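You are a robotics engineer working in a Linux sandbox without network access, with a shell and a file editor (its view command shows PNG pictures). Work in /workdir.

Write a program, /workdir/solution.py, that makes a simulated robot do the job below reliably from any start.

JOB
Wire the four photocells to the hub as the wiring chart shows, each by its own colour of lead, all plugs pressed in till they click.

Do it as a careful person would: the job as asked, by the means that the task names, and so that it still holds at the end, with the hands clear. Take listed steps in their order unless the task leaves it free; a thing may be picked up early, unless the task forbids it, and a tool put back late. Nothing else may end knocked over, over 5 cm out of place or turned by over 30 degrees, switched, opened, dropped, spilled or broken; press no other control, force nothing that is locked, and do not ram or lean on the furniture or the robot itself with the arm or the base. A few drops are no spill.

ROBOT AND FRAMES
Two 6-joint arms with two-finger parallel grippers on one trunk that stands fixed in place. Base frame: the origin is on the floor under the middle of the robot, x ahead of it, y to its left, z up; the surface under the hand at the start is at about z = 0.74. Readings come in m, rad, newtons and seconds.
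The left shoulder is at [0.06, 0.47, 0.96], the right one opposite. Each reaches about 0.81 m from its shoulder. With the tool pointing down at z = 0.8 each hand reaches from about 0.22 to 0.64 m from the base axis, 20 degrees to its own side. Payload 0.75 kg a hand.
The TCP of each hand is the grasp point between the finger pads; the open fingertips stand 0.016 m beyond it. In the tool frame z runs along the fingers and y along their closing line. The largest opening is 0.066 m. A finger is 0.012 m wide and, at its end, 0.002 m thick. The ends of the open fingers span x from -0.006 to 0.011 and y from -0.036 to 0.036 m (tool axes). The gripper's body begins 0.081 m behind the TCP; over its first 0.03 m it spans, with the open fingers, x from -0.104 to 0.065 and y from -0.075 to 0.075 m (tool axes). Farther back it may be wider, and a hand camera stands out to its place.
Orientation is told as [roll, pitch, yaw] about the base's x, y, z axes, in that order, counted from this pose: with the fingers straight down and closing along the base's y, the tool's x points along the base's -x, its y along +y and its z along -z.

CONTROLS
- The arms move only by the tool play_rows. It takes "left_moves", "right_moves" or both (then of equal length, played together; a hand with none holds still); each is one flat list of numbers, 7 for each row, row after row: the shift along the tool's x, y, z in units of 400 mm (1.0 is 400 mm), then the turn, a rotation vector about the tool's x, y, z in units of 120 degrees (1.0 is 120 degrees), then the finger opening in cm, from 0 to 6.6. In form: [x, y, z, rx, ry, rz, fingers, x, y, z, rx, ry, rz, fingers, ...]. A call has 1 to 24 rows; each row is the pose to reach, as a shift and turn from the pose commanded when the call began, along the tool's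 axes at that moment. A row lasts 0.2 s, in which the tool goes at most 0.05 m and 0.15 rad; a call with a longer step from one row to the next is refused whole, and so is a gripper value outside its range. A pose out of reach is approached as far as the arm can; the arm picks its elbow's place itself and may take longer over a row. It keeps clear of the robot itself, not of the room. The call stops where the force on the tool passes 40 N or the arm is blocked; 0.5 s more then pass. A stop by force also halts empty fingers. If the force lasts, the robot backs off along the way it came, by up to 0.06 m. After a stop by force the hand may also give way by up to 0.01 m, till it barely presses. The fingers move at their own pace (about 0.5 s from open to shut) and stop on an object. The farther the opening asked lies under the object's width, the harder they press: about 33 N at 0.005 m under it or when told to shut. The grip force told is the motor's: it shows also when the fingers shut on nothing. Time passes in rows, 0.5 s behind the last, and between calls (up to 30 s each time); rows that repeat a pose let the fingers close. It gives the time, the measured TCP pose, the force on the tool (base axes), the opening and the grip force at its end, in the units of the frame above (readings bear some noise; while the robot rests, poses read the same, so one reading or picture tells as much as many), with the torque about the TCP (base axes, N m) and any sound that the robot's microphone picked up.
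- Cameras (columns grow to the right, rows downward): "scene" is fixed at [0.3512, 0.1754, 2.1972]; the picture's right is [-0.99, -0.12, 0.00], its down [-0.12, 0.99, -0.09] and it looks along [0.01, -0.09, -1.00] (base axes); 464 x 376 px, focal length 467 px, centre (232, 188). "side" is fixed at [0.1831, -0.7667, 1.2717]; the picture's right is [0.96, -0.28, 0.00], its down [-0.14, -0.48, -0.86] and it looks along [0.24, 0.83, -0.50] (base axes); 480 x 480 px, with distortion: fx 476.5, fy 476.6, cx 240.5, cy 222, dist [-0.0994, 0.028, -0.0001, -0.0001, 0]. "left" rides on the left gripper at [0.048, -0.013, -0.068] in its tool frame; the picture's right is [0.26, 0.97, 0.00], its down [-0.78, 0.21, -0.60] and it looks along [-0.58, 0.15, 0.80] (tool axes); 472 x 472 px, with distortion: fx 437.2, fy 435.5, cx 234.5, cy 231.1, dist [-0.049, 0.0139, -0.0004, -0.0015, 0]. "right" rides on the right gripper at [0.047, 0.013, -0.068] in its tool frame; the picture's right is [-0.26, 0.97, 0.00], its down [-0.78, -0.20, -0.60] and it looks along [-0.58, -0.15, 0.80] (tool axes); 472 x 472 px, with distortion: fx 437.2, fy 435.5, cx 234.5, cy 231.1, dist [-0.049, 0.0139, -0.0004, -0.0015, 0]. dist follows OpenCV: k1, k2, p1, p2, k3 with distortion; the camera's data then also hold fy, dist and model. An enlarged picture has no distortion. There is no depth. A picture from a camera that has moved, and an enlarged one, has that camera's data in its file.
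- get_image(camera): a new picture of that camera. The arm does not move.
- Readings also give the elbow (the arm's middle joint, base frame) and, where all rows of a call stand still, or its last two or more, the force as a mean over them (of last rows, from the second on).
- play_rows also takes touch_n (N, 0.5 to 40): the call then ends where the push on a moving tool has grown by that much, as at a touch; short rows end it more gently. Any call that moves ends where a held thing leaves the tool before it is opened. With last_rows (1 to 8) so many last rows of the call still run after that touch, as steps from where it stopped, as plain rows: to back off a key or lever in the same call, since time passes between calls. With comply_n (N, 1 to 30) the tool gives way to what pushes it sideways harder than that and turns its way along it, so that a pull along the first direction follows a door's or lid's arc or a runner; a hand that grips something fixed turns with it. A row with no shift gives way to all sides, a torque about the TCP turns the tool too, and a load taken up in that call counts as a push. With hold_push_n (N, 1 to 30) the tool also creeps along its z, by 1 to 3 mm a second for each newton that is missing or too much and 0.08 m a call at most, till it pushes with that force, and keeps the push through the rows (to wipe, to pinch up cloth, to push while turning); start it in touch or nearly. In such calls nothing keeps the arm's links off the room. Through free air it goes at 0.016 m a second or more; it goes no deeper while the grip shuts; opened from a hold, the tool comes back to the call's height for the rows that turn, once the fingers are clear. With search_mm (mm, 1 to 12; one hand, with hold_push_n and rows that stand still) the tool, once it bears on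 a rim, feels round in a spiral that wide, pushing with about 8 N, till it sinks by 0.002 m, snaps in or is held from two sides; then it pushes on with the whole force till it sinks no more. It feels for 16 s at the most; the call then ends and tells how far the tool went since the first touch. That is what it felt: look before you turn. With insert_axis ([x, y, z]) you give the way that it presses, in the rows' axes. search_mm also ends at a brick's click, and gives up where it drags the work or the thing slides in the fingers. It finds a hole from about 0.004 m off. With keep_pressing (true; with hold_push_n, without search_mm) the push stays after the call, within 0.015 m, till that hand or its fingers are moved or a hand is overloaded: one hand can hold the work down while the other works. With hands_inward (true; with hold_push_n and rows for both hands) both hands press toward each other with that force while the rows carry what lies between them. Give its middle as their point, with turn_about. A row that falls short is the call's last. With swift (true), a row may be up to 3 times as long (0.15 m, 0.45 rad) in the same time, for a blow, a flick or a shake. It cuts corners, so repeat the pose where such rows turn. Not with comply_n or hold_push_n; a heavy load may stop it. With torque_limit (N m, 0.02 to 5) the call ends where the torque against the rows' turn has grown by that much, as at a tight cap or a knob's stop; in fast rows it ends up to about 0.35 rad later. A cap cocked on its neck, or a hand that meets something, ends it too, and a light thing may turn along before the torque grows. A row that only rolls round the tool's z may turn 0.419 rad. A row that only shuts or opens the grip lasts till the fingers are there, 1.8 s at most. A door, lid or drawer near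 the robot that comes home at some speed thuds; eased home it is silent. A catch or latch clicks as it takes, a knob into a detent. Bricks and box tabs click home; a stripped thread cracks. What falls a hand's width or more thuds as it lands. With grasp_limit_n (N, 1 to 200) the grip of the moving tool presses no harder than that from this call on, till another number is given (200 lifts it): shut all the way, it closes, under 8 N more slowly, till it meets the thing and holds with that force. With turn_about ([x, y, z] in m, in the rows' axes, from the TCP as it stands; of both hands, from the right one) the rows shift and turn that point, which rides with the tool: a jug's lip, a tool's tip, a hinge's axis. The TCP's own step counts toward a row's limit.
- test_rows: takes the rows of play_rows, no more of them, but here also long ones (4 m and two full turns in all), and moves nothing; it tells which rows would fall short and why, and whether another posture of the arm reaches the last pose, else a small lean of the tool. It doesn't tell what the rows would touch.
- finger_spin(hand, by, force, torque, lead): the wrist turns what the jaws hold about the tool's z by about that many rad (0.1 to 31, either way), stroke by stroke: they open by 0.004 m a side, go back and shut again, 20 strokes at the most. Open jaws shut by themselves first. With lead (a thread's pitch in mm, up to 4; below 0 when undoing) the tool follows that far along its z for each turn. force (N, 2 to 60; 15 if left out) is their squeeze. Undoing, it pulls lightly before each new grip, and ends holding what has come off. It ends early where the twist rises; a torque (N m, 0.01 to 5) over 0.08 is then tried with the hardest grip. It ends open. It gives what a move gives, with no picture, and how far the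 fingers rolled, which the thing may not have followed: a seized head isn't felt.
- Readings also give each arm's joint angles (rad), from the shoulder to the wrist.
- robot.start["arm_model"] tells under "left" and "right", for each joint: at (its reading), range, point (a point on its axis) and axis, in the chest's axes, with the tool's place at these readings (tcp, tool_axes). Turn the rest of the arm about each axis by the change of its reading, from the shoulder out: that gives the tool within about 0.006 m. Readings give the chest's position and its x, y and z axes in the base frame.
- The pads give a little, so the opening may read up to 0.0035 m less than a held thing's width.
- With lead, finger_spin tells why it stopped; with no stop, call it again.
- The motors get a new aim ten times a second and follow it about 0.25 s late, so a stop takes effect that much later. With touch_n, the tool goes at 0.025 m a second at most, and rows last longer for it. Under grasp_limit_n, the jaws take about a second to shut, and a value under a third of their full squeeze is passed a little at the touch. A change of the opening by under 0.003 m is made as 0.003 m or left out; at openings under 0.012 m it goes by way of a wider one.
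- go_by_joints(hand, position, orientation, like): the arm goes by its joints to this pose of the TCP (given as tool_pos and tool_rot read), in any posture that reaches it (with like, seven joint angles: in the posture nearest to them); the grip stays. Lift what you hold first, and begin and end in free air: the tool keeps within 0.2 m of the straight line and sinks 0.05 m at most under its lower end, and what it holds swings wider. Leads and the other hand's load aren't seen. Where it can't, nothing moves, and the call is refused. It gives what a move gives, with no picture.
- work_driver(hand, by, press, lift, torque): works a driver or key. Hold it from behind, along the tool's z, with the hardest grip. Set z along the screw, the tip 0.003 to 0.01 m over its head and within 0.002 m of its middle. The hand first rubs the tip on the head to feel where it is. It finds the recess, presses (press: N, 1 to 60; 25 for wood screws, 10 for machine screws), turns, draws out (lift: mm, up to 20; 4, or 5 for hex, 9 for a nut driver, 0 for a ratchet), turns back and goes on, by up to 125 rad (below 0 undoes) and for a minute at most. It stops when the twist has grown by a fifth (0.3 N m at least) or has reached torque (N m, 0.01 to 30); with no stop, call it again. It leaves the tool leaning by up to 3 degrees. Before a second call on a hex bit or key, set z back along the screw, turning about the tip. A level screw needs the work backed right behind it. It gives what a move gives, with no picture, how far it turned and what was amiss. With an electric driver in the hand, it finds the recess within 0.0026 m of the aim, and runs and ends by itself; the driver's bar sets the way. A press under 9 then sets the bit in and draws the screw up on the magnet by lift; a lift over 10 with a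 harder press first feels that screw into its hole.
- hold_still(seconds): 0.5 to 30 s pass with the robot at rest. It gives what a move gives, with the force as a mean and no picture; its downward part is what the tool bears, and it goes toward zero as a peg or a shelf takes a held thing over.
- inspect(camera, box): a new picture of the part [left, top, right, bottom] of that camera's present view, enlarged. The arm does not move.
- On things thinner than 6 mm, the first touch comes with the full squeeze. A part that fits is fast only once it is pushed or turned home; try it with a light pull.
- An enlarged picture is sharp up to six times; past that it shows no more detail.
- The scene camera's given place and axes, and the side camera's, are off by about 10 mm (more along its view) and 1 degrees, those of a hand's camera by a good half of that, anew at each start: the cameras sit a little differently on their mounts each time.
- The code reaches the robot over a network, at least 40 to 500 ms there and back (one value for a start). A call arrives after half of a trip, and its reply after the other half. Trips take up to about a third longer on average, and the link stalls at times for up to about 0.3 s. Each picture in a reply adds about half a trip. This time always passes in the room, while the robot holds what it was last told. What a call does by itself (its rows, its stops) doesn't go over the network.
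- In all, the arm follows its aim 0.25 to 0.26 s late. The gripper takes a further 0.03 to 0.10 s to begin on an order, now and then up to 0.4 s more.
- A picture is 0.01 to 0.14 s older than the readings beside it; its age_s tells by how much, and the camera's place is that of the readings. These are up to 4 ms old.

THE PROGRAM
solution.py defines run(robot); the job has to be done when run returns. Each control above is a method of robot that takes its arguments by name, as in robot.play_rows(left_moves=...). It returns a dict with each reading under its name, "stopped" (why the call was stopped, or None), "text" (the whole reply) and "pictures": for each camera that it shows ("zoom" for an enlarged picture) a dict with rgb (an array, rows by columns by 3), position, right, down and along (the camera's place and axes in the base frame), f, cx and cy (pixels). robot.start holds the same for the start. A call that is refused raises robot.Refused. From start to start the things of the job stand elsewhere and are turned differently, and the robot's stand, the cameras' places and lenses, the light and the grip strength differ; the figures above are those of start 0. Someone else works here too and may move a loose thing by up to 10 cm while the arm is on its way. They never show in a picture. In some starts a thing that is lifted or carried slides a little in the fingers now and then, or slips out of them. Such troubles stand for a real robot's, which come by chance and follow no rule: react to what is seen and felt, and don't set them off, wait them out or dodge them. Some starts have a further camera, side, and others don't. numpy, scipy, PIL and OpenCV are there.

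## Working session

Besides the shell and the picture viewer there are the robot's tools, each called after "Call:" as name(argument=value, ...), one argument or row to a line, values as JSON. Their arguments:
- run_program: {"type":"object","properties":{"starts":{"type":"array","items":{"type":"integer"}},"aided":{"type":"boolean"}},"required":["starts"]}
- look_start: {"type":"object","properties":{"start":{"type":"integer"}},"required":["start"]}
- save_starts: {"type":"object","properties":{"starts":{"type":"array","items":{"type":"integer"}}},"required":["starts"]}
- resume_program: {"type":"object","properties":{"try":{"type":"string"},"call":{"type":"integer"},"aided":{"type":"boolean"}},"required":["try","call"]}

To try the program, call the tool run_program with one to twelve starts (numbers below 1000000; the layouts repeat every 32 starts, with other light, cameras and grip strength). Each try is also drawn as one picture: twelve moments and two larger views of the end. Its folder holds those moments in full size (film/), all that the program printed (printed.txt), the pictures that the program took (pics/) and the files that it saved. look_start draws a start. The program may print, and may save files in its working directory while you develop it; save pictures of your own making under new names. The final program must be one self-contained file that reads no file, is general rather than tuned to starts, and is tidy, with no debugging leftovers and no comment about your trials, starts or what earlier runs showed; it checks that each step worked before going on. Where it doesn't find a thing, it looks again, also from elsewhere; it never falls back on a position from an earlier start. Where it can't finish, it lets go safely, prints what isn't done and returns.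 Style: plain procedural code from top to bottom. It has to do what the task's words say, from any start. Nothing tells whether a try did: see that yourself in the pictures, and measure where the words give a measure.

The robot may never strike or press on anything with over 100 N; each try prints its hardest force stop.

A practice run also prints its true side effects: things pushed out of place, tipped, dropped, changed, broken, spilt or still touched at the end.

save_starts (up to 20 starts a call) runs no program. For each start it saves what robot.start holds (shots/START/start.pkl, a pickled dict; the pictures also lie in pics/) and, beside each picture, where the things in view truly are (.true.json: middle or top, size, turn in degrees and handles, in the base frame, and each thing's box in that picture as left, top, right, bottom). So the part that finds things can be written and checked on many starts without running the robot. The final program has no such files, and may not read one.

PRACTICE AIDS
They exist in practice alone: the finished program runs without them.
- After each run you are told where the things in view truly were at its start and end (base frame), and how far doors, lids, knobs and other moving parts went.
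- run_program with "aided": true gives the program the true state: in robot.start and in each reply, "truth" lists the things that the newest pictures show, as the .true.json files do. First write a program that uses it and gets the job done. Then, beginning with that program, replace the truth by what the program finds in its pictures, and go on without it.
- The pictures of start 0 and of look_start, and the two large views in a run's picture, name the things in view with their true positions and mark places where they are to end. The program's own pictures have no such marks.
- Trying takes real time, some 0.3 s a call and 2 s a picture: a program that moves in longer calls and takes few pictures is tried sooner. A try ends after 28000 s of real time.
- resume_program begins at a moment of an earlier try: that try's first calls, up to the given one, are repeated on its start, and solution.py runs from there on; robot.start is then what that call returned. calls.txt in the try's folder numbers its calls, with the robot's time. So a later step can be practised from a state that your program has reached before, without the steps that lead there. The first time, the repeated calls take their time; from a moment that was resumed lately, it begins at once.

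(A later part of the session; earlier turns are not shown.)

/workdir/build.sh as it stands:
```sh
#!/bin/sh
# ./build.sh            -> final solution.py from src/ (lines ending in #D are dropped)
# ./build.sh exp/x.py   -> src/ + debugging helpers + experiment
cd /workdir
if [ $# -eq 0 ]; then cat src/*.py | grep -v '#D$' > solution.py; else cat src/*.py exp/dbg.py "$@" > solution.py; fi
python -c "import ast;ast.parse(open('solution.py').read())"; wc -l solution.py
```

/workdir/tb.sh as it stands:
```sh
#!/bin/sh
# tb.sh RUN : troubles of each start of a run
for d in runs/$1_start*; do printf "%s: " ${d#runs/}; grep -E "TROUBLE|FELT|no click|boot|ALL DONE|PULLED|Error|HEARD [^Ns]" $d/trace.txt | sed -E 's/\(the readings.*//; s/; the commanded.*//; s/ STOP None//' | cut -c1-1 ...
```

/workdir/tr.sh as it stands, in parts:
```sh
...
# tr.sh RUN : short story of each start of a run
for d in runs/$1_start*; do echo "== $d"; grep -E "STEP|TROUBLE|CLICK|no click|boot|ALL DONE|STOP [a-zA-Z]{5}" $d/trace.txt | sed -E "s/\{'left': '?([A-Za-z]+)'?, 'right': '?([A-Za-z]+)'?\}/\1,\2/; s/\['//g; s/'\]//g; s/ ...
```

Call:
run_program(
  starts=[19,24,25,26,27,28,29,30,31,4],
)

```text
start 19: the program ran to its end; ended at 1031 s after 554 calls; force stops 0; side effects: none; picture: runs/037_start19/film.png
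truly, at the start (base frame, m): yellow lead middle [0.317, -0.3, 0.744]; yellow plug middle [0.19, -0.304, 0.746], turned -83.0 degrees; yellow plug middle [0.199, -0.346, 0.746], turned -78.0 degrees; green lead middle [0.306, 0.278, 0.743]; green plug middle [0.214, 0.247, 0.746], turned -95.0 degrees; green plug middle [0.21, 0.199, 0.746], turned -95.0 degrees; blue lead middle [0.35, 0.531, 0.743]; blue plug middle [0.222, 0.526, 0.746], turned -77.0 degrees; blue plug middle [0.232, 0.48, 0.746], turned -77.0 degrees; red lead middle [0.392, -0.254, 0.744]; red plug middle [0.298, -0.166, 0.746], turned -122.0 degrees; red plug middle [0.275, -0.208, 0.746], turned -121.0 degrees; wiring chart middle [0.597, 0.048, 0.873], turned -87.0 degrees
truly, at the end (base frame, m): yellow lead middle [0.37, 0.054, 0.86]; yellow plug middle [0.412, 0.191, 0.838], turned 179.0 degrees; yellow plug middle [0.3, 0.022, 0.802], turned 158.0 degrees; green lead middle [0.377, 0.203, 0.865]; green plug middle [0.3, 0.175, 0.802], turned 11.0 degrees; green plug middle [0.412, 0.117, 0.837], turned -111.0 degrees; blue lead middle [0.366, -0.029, 0.84]; blue plug middle [0.3, -0.015, 0.801], turned -33.0 degrees; blue plug middle [0.412, 0.043, 0.837], turned -80.0 degrees; red lead middle [0.343, 0.066, 0.826]; red plug middle [0.412, -0.031, 0.837], turned -97.0 degrees; red plug middle [0.3, 0.1, 0.802], turned -1.0 degrees; short belt module middle [0.225, -0.72, 0.747], turned -91.0 degrees; long belt module middle [0.315, -0.735, 0.747], turned -91.0 degrees; short belt module middle [0.397, -0.835, 0.747], turned -87.0 degrees
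All four photocells are wired; each plug clicked home.

start 24: the program ran to its end; ended at 795 s after 537 calls; force stops 0; side effects: none; picture: runs/037_start24/film.png
truly, at the start (base frame, m): yellow lead middle [0.598, -0.238, 0.743]; yellow plug middle [0.47, -0.241, 0.746], turned -78.0 degrees; yellow plug middle [0.48, -0.288, 0.746], turned -78.0 degrees; green lead middle [0.51, 0.34, 0.743]; green plug middle [0.383, 0.327, 0.746], turned -74.0 degrees; green plug middle [0.396, 0.281, 0.746], turned -74.0 degrees; blue lead middle [0.546, 0.514, 0.743]; blue plug middle [0.428, 0.464, 0.746], turned -56.0 degrees; blue plug middle [0.455, 0.424, 0.746], turned -56.0 degrees; red lead middle [0.453, -0.188, 0.743]; red plug middle [0.354, -0.123, 0.746], turned -127.0 degrees; red plug middle [0.324, -0.161, 0.746], turned -127.0 degrees
truly, at the end (base frame, m): yellow lead middle [0.476, 0.114, 0.921]; yellow plug middle [0.562, 0.191, 0.837], turned -151.0 degrees; yellow plug middle [0.451, 0.023, 0.801], turned -45.0 degrees; green lead middle [0.515, 0.199, 0.854]; green plug middle [0.45, 0.175, 0.801], turned 103.0 degrees; green plug middle [0.562, 0.117, 0.838], turned -98.0 degrees; blue lead middle [0.476, 0.043, 0.876]; blue plug middle [0.451, -0.015, 0.802], turned 143.0 degrees; blue plug middle [0.562, 0.043, 0.837], turned -96.0 degrees; red lead middle [0.474, 0.0, 0.822]; red plug middle [0.562, -0.031, 0.837], turned -69.0 degrees; red plug middle [0.45, 0.098, 0.802], turned 40.0 degrees; long belt module middle [0.285, -0.735, 0.747], turned -88.0 degrees; short belt module middle [0.375, -0.72, 0.747], turned -91.0 degrees; long belt module middle [0.465, -0.735, 0.747], turned -91.0 degrees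; short belt module middle [0.285, -0.835, 0.747], turned -88.0 degrees
All four photocells are wired; each plug clicked home.

start 25: the program ran to its end; ended at 842 s after 596 calls; force stops 0; side effects: none; picture: runs/037_start25/film.png
truly, at the start (base frame, m): yellow lead middle [0.371, -0.474, 0.743]; yellow plug middle [0.271, -0.394, 0.746], turned -118.0 degrees; yellow plug middle [0.249, -0.436, 0.746], turned -118.0 degrees; green lead middle [0.515, 0.157, 0.743]; green plug middle [0.402, 0.19, 0.746], turned -112.0 degrees; green plug middle [0.384, 0.145, 0.746], turned -112.0 degrees; blue lead middle [0.366, 0.396, 0.743]; blue plug middle [0.249, 0.345, 0.746], turned -56.0 degrees; blue plug middle [0.276, 0.305, 0.746], turned -56.0 degrees; red lead middle [0.52, -0.253, 0.743]; red plug middle [0.39, -0.267, 0.746], turned -55.0 degrees; red plug middle [0.417, -0.306, 0.746], turned -55.0 degrees; wiring chart middle [0.713, -0.051, 0.873], turned -86.0 degrees
truly, at the end (base frame, m): yellow lead middle [0.407, -0.035, 0.833]; yellow plug middle [0.4, -0.127, 0.801], turned 101.0 degrees; yellow plug middle [0.512, 0.041, 0.837], turned 126.0 degrees; green lead middle [0.469, 0.039, 0.842]; green plug middle [0.4, 0.025, 0.801], turned -167.0 degrees; green plug middle [0.512, -0.033, 0.837], turned 25.0 degrees; blue lead middle [0.461, -0.18, 0.828]; blue plug middle [0.512, -0.107, 0.838], turned 39.0 degrees; blue plug middle [0.4, -0.165, 0.802], turned 178.0 degrees; red lead middle [0.495, -0.104, 0.846]; red plug middle [0.4, -0.051, 0.801], turned -113.0 degrees; red plug middle [0.512, -0.181, 0.837], turned -63.0 degrees; long belt module middle [0.415, -0.885, 0.747], turned -91.0 degrees
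All four photocells are wired; each plug clicked home.

start 26: the program ran to its end; ended at 898 s after 620 calls; force stops 0; side effects: none; picture: runs/037_start26/film.png
truly, at the start (base frame, m): yellow lead middle [0.52, -0.316, 0.743]; yellow plug middle [0.392, -0.316, 0.746], turned -79.0 degrees; yellow plug middle [0.402, -0.363, 0.746], turned -79.0 degrees; green lead middle [0.528, 0.308, 0.743]; green plug middle [0.42, 0.376, 0.746], turned -111.0 degrees; green plug middle [0.402, 0.331, 0.746], turned -111.0 degrees; blue lead middle [0.49, 0.468, 0.743]; blue plug middle [0.384, 0.539, 0.746], turned -113.0 degrees; blue plug middle [0.365, 0.495, 0.746], turned -113.0 degrees; red lead middle [0.455, -0.13, 0.743]; red plug middle [0.332, -0.171, 0.746], turned -57.0 degrees; red plug middle [0.359, -0.211, 0.746], turned -57.0 degrees; wiring chart middle [0.729, 0.031, 0.873], turned -89.0 degrees
truly, at the end (base frame, m): yellow lead middle [0.401, 0.137, 0.876]; yellow plug middle [0.401, 0.023, 0.801], turned 61.0 degrees; yellow plug middle [0.512, 0.191, 0.838], turned 85.0 degrees; green lead middle [0.463, 0.2, 0.836]; green plug middle [0.512, 0.117, 0.838], turned -106.0 degrees; green plug middle [0.4, 0.175, 0.801], turned 84.0 degrees; blue lead middle [0.444, -0.027, 0.823]; blue plug middle [0.4, -0.015, 0.802], turned -139.0 degrees; blue plug middle [0.512, 0.043, 0.838], turned -69.0 degrees; red lead middle [0.466, 0.095, 0.859]; red plug middle [0.512, -0.03, 0.839], turned -135.0 degrees; red plug middle [0.401, 0.099, 0.802], turned -6.0 degrees; short belt module middle [0.325, -0.72, 0.747], turned -91.0 degrees; long belt module middle [0.235, -0.735, 0.747], turned -88.0 degrees; long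 belt module middle [0.415, -0.735, 0.747], turned -91.0 degrees; short belt module middle [0.235, -0.835, 0.747], turned -88.0 degrees
All four photocells are wired; each plug clicked home.

start 27: the program ran to its end; ended at 904 s after 639 calls; force stops 0; side effects: none; picture: runs/037_start27/film.png
truly, at the start (base frame, m): yellow lead middle [0.359, -0.451, 0.743]; yellow plug middle [0.249, -0.386, 0.746], turned -109.0 degrees; yellow plug middle [0.233, -0.432, 0.746], turned -109.0 degrees; green lead middle [0.331, 0.163, 0.743]; green plug middle [0.221, 0.228, 0.746], turned -110.0 degrees; green plug middle [0.205, 0.183, 0.746], turned -110.0 degrees; blue lead middle [0.361, 0.31, 0.743]; blue plug middle [0.236, 0.333, 0.746], turned -90.0 degrees; blue plug middle [0.236, 0.285, 0.746], turned -90.0 degrees; red lead middle [0.319, -0.239, 0.743]; red plug middle [0.202, -0.192, 0.746], turned -64.0 degrees; red plug middle [0.223, -0.235, 0.746], turned -64.0 degrees; wiring chart middle [0.627, -0.137, 0.873], turned -93.0 degrees
truly, at the end (base frame, m): yellow lead middle [0.35, -0.013, 0.858]; yellow plug middle [0.35, -0.126, 0.803], turned 22.0 degrees; yellow plug middle [0.462, 0.041, 0.838], turned 121.0 degrees; green lead middle [0.374, -0.058, 0.835]; green plug middle [0.35, 0.025, 0.801], turned -112.0 degrees; green plug middle [0.462, -0.033, 0.838], turned -71.0 degrees; blue lead middle [0.399, -0.181, 0.826]; blue plug middle [0.351, -0.165, 0.803], turned -124.0 degrees; blue plug middle [0.462, -0.107, 0.837], turned -79.0 degrees; red lead middle [0.401, -0.118, 0.853]; red plug middle [0.462, -0.181, 0.838], turned -106.0 degrees; red plug middle [0.351, -0.051, 0.802], turned -79.0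 degrees; short belt module middle [0.275, -0.87, 0.747], turned -91.0 degrees; long belt module middle [0.185, -0.885, 0.747], turned -88.0 degrees; long belt module middle [0.365, -0.885, 0.747], turned -91.0 degrees
All four photocells are wired; each plug clicked home.

start 28: the program ran to its end; ended at 838 s after 587 calls; force stops 0; side effects: none; picture: runs/037_start28/film.png
truly, at the start (base frame, m): yellow lead middle [0.443, -0.427, 0.743]; yellow plug middle [0.315, -0.429, 0.746], turned -78.0 degrees; yellow plug middle [0.324, -0.476, 0.746], turned -78.0 degrees; green lead middle [0.387, 0.244, 0.743]; green plug middle [0.262, 0.274, 0.746], turned -93.0 degrees; green plug middle [0.26, 0.226, 0.746], turned -93.0 degrees; blue lead middle [0.349, 0.346, 0.743]; blue plug middle [0.24, 0.413, 0.746], turned -111.0 degrees; blue plug middle [0.223, 0.368, 0.746], turned -111.0 degrees; red lead middle [0.335, -0.195, 0.743]; red plug middle [0.204, -0.194, 0.746], turned -54.0 degrees; red plug middle [0.232, -0.233, 0.746], turned -54.0 degrees; wiring chart middle [0.642, 0.073, 0.873], turned -87.0 degrees
truly, at the end (base frame, m): yellow lead middle [0.445, -0.041, 0.869]; yellow plug middle [0.462, 0.091, 0.838], turned -156.0 degrees; yellow plug middle [0.349, -0.077, 0.801], turned -161.0 degrees; green lead middle [0.374, -0.009, 0.837]; green plug middle [0.35, 0.075, 0.801], turned -105.0 degrees; green plug middle [0.462, 0.017, 0.837], turned -83.0 degrees; blue lead middle [0.392, -0.127, 0.824]; blue plug middle [0.462, -0.057, 0.838], turned 51.0 degrees; blue plug middle [0.35, -0.115, 0.802], turned 116.0 degrees; red lead middle [0.357, -0.074, 0.851]; red plug middle [0.462, -0.131, 0.839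], turned -162.0 degrees; red plug middle [0.35, -0.001, 0.801], turned 56.0 degrees; short belt module middle [0.275, -0.82, 0.747], turned -91.0 degrees; long belt module middle [0.365, -0.835, 0.747], turned -91.0 degrees; long belt module middle [0.275, -0.935, 0.747], turned -93.0 degrees
All four photocells are wired; each plug clicked home.

start 29: the program ran to its end; ended at 812 s after 531 calls; force stops 0; side effects: none; picture: runs/037_start29/film.png
truly, at the start (base frame, m): yellow lead middle [0.356, -0.301, 0.743]; yellow plug middle [0.235, -0.258, 0.746], turned -99.0 degrees; yellow plug middle [0.228, -0.306, 0.746], turned -99.0 degrees; green lead middle [0.505, 0.462, 0.743]; green plug middle [0.378, 0.444, 0.746], turned -71.0 degrees; green plug middle [0.394, 0.398, 0.746], turned -71.0 degrees; blue lead middle [0.325, 0.605, 0.743]; blue plug middle [0.21, 0.549, 0.746], turned -54.0 degrees; blue plug middle [0.238, 0.511, 0.746], turned -54.0 degrees; red lead middle [0.462, -0.131, 0.743]; red plug middle [0.335, -0.126, 0.746], turned -81.0 degrees; red plug middle [0.342, -0.173, 0.746], turned -81.0 degrees; wiring chart middle [0.637, 0.173, 0.873], turned -85.0 degrees
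truly, at the end (base frame, m): yellow lead middle [0.356, 0.183, 0.892]; yellow plug middle [0.35, 0.073, 0.801], turned 69.0 degrees; yellow plug middle [0.462, 0.241, 0.838], turned 78.0 degrees; green lead middle [0.418, 0.244, 0.851]; green plug middle [0.35, 0.225, 0.802], turned 32.0 degrees; green plug middle [0.462, 0.167, 0.837], turned -101.0 degrees; blue lead middle [0.397, 0.012, 0.832]; blue plug middle [0.462, 0.093, 0.838], turned 73.0 degrees; blue plug middle [0.35, 0.035, 0.802], turned 106.0 degrees; red lead middle [0.416, 0.131, 0.841]; red plug middle [0.462, 0.019, 0.838], turned -78.0 degrees; red plug middle [0.35, 0.149, 0.802], turned -65.0 degrees; short belt module middle [0.275, -0.67, 0.747], turned -91.0 degrees; long belt module middle [0.185, -0.685, 0.747], turned -88.0 degrees; long belt module middle [0.365, -0.685, 0.747], turned -91.0 degrees; long belt module middle [0.275, -0.785, 0.747], turned -93.0 degrees
All four photocells are wired; each plug clicked home.

start 30: the program ran to its end; ended at 1665 s after 1088 calls; force stops 0; side effects: none; picture: runs/037_start30/film.png
truly, at the start (base frame, m): yellow lead middle [0.393, -0.207, 0.745]; yellow plug middle [0.275, -0.257, 0.746], turned -57.0 degrees; yellow plug middle [0.303, -0.297, 0.746], turned -58.0 degrees; green lead middle [0.539, 0.35, 0.743]; green plug middle [0.412, 0.33, 0.746], turned -70.0 degrees; green plug middle [0.428, 0.285, 0.746], turned -70.0 degrees; blue lead middle [0.408, 0.496, 0.743]; blue plug middle [0.28, 0.494, 0.746], turned -78.0 degrees; blue plug middle [0.29, 0.447, 0.746], turned -78.0 degrees; red lead middle [0.405, -0.207, 0.745]; red plug middle [0.312, -0.109, 0.746], turned -129.0 degrees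; red plug middle [0.291, -0.165, 0.747], turned -129.0 degrees; wiring chart middle [0.719, 0.123, 0.873], turned -93.0 degrees
truly, at the end (base frame, m): yellow lead middle [0.5, 0.057, 0.885]; yellow plug middle [0.512, 0.191, 0.838], turned -116.0 degrees; yellow plug middle [0.401, 0.023, 0.801], turned -119.0 degrees; green lead middle [0.478, 0.126, 0.842]; green plug middle [0.512, 0.117, 0.837], turned -90.0 degrees; green plug middle [0.4, 0.174, 0.802], turned 76.0 degrees; blue lead middle [0.439, -0.022, 0.823]; blue plug middle [0.4, -0.015, 0.802], turned -143.0 degrees; blue plug middle [0.512, 0.043, 0.838], turned -77.0 degrees; red lead middle [0.426, 0.059, 0.841]; red plug middle [0.401, 0.099, 0.801], turned 78.0 degrees; red plug middle [0.512, -0.031, 0.837], turned 162.0 degrees; short belt module middle [0.325, -0.72, 0.747], turned -91.0 degrees; long belt module middle [0.235, -0.735, 0.747], turned -88.0 degrees; long belt module middle [0.415, -0.735, 0.747], turned -91.0 degrees; short belt module middle [0.235, -0.835, 0.747], turned -88.0 degrees
The yellow lead is put down again: no yellow plug hangs in view.
The yellow lead is put down again: no yellow plug hangs in view.
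The yellow lead is put down again: no yellow plug hangs in view.
All four photocells are wired; each plug clicked home.

start 31: the program ran to its end; ended at 1251 s after 878 calls; force stops 0; side effects: none; picture: runs/037_start31/film.png
truly, at the start (base frame, m): yellow lead middle [0.435, -0.306, 0.745]; yellow plug middle [0.315, -0.354, 0.747], turned -62.0 degrees; yellow plug middle [0.342, -0.395, 0.746], turned -55.0 degrees; green lead middle [0.455, 0.265, 0.743]; green plug middle [0.33, 0.237, 0.746], turned -67.0 degrees; green plug middle [0.348, 0.193, 0.746], turned -67.0 degrees; blue lead middle [0.51, 0.37, 0.743]; blue plug middle [0.387, 0.408, 0.746], turned -96.0 degrees; blue plug middle [0.382, 0.36, 0.746], turned -96.0 degrees; red lead middle [0.379, -0.287, 0.744]; red plug middle [0.269, -0.228, 0.746], turned -113.0 degrees; red plug middle [0.251, -0.269, 0.746], turned -109.0 degrees; wiring chart middle [0.632, -0.051, 0.873], turned -90.0 degrees
truly, at the end (base frame, m): yellow lead middle [0.417, -0.049, 0.88]; yellow plug middle [0.462, 0.091, 0.837], turned -129.0 degrees; yellow plug middle [0.351, -0.077, 0.801], turned 105.0 degrees; green lead middle [0.365, -0.007, 0.838]; green plug middle [0.462, 0.017, 0.837], turned 81.0 degrees; green plug middle [0.35, 0.075, 0.801], turned 116.0 degrees; blue lead middle [0.395, -0.133, 0.828]; blue plug middle [0.462, -0.057, 0.837], turned 59.0 degrees; blue plug middle [0.349, -0.116, 0.802], turned 121.0 degrees; red lead middle [0.459, -0.031, 0.862]; red plug middle [0.462, -0.131, 0.838], turned -11.0 degrees; red plug middle [0.351, -0.001, 0.802], turned 105.0 degrees; short belt module middle [0.275, -0.82, 0.747], turned -91.0 degrees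; long belt module middle [0.185, -0.835, 0.747], turned -88.0 degrees; long belt module middle [0.365, -0.835, 0.747], turned -91.0 degrees
The yellow lead is put down again: no yellow plug hangs in view.
The yellow lead is put down again: no yellow plug hangs in view.
All four photocells are wired; each plug clicked home.

start 4: the program ran to its end; ended at 1426 s after 852 calls; force stops 0; side effects: none; picture: runs/037_start4/film.png
truly, at the start (base frame, m): yellow lead middle [0.336, -0.387, 0.743]; yellow plug middle [0.213, -0.423, 0.746], turned -63.0 degrees; yellow plug middle [0.235, -0.466, 0.746], turned -63.0 degrees; green lead middle [0.354, 0.246, 0.743]; green plug middle [0.229, 0.271, 0.746], turned -90.0 degrees; green plug middle [0.228, 0.223, 0.746], turned -90.0 degrees; blue lead middle [0.45, 0.432, 0.743]; blue plug middle [0.328, 0.396, 0.746], turned -63.0 degrees; blue plug middle [0.35, 0.354, 0.746], turned -63.0 degrees; red lead middle [0.406, -0.221, 0.743]; red plug middle [0.278, -0.212, 0.746], turned -83.0 degrees; red plug middle [0.284, -0.26, 0.746], turned -83.0 degrees; wiring chart middle [0.575, 0.061, 0.873], turned -90.0 degrees
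truly, at the end (base frame, m): yellow lead middle [0.399, -0.039, 0.854]; yellow plug middle [0.412, 0.09, 0.838], turned -160.0 degrees; yellow plug middle [0.3, -0.077, 0.803], turned -150.0 degrees; green lead middle [0.322, -0.013, 0.825]; green plug middle [0.412, 0.017, 0.838], turned 77.0 degrees; green plug middle [0.299, 0.075, 0.802], turned -176.0 degrees; blue lead middle [0.366, -0.132, 0.822]; blue plug middle [0.412, -0.057, 0.837], turned 74.0 degrees; blue plug middle [0.3, -0.115, 0.802], turned 168.0 degrees; red lead middle [0.385, -0.021, 0.885]; red plug middle [0.412, -0.131, 0.838], turned -123.0 degrees; red plug middle [0.3, -0.001, 0.801], turned -171.0 degrees; short belt module middle [0.225, -0.82, 0.747], turned -91.0 degrees; long belt module middle [0.315, -0.835, 0.747], turned -91.0 degrees; long belt module middle [0.135, -0.835, 0.747], turned -88.0 degrees; long belt module middle [0.225, -0.935, 0.747], turned -93.0 degrees
All four photocells are wired; each plug clicked home.
```

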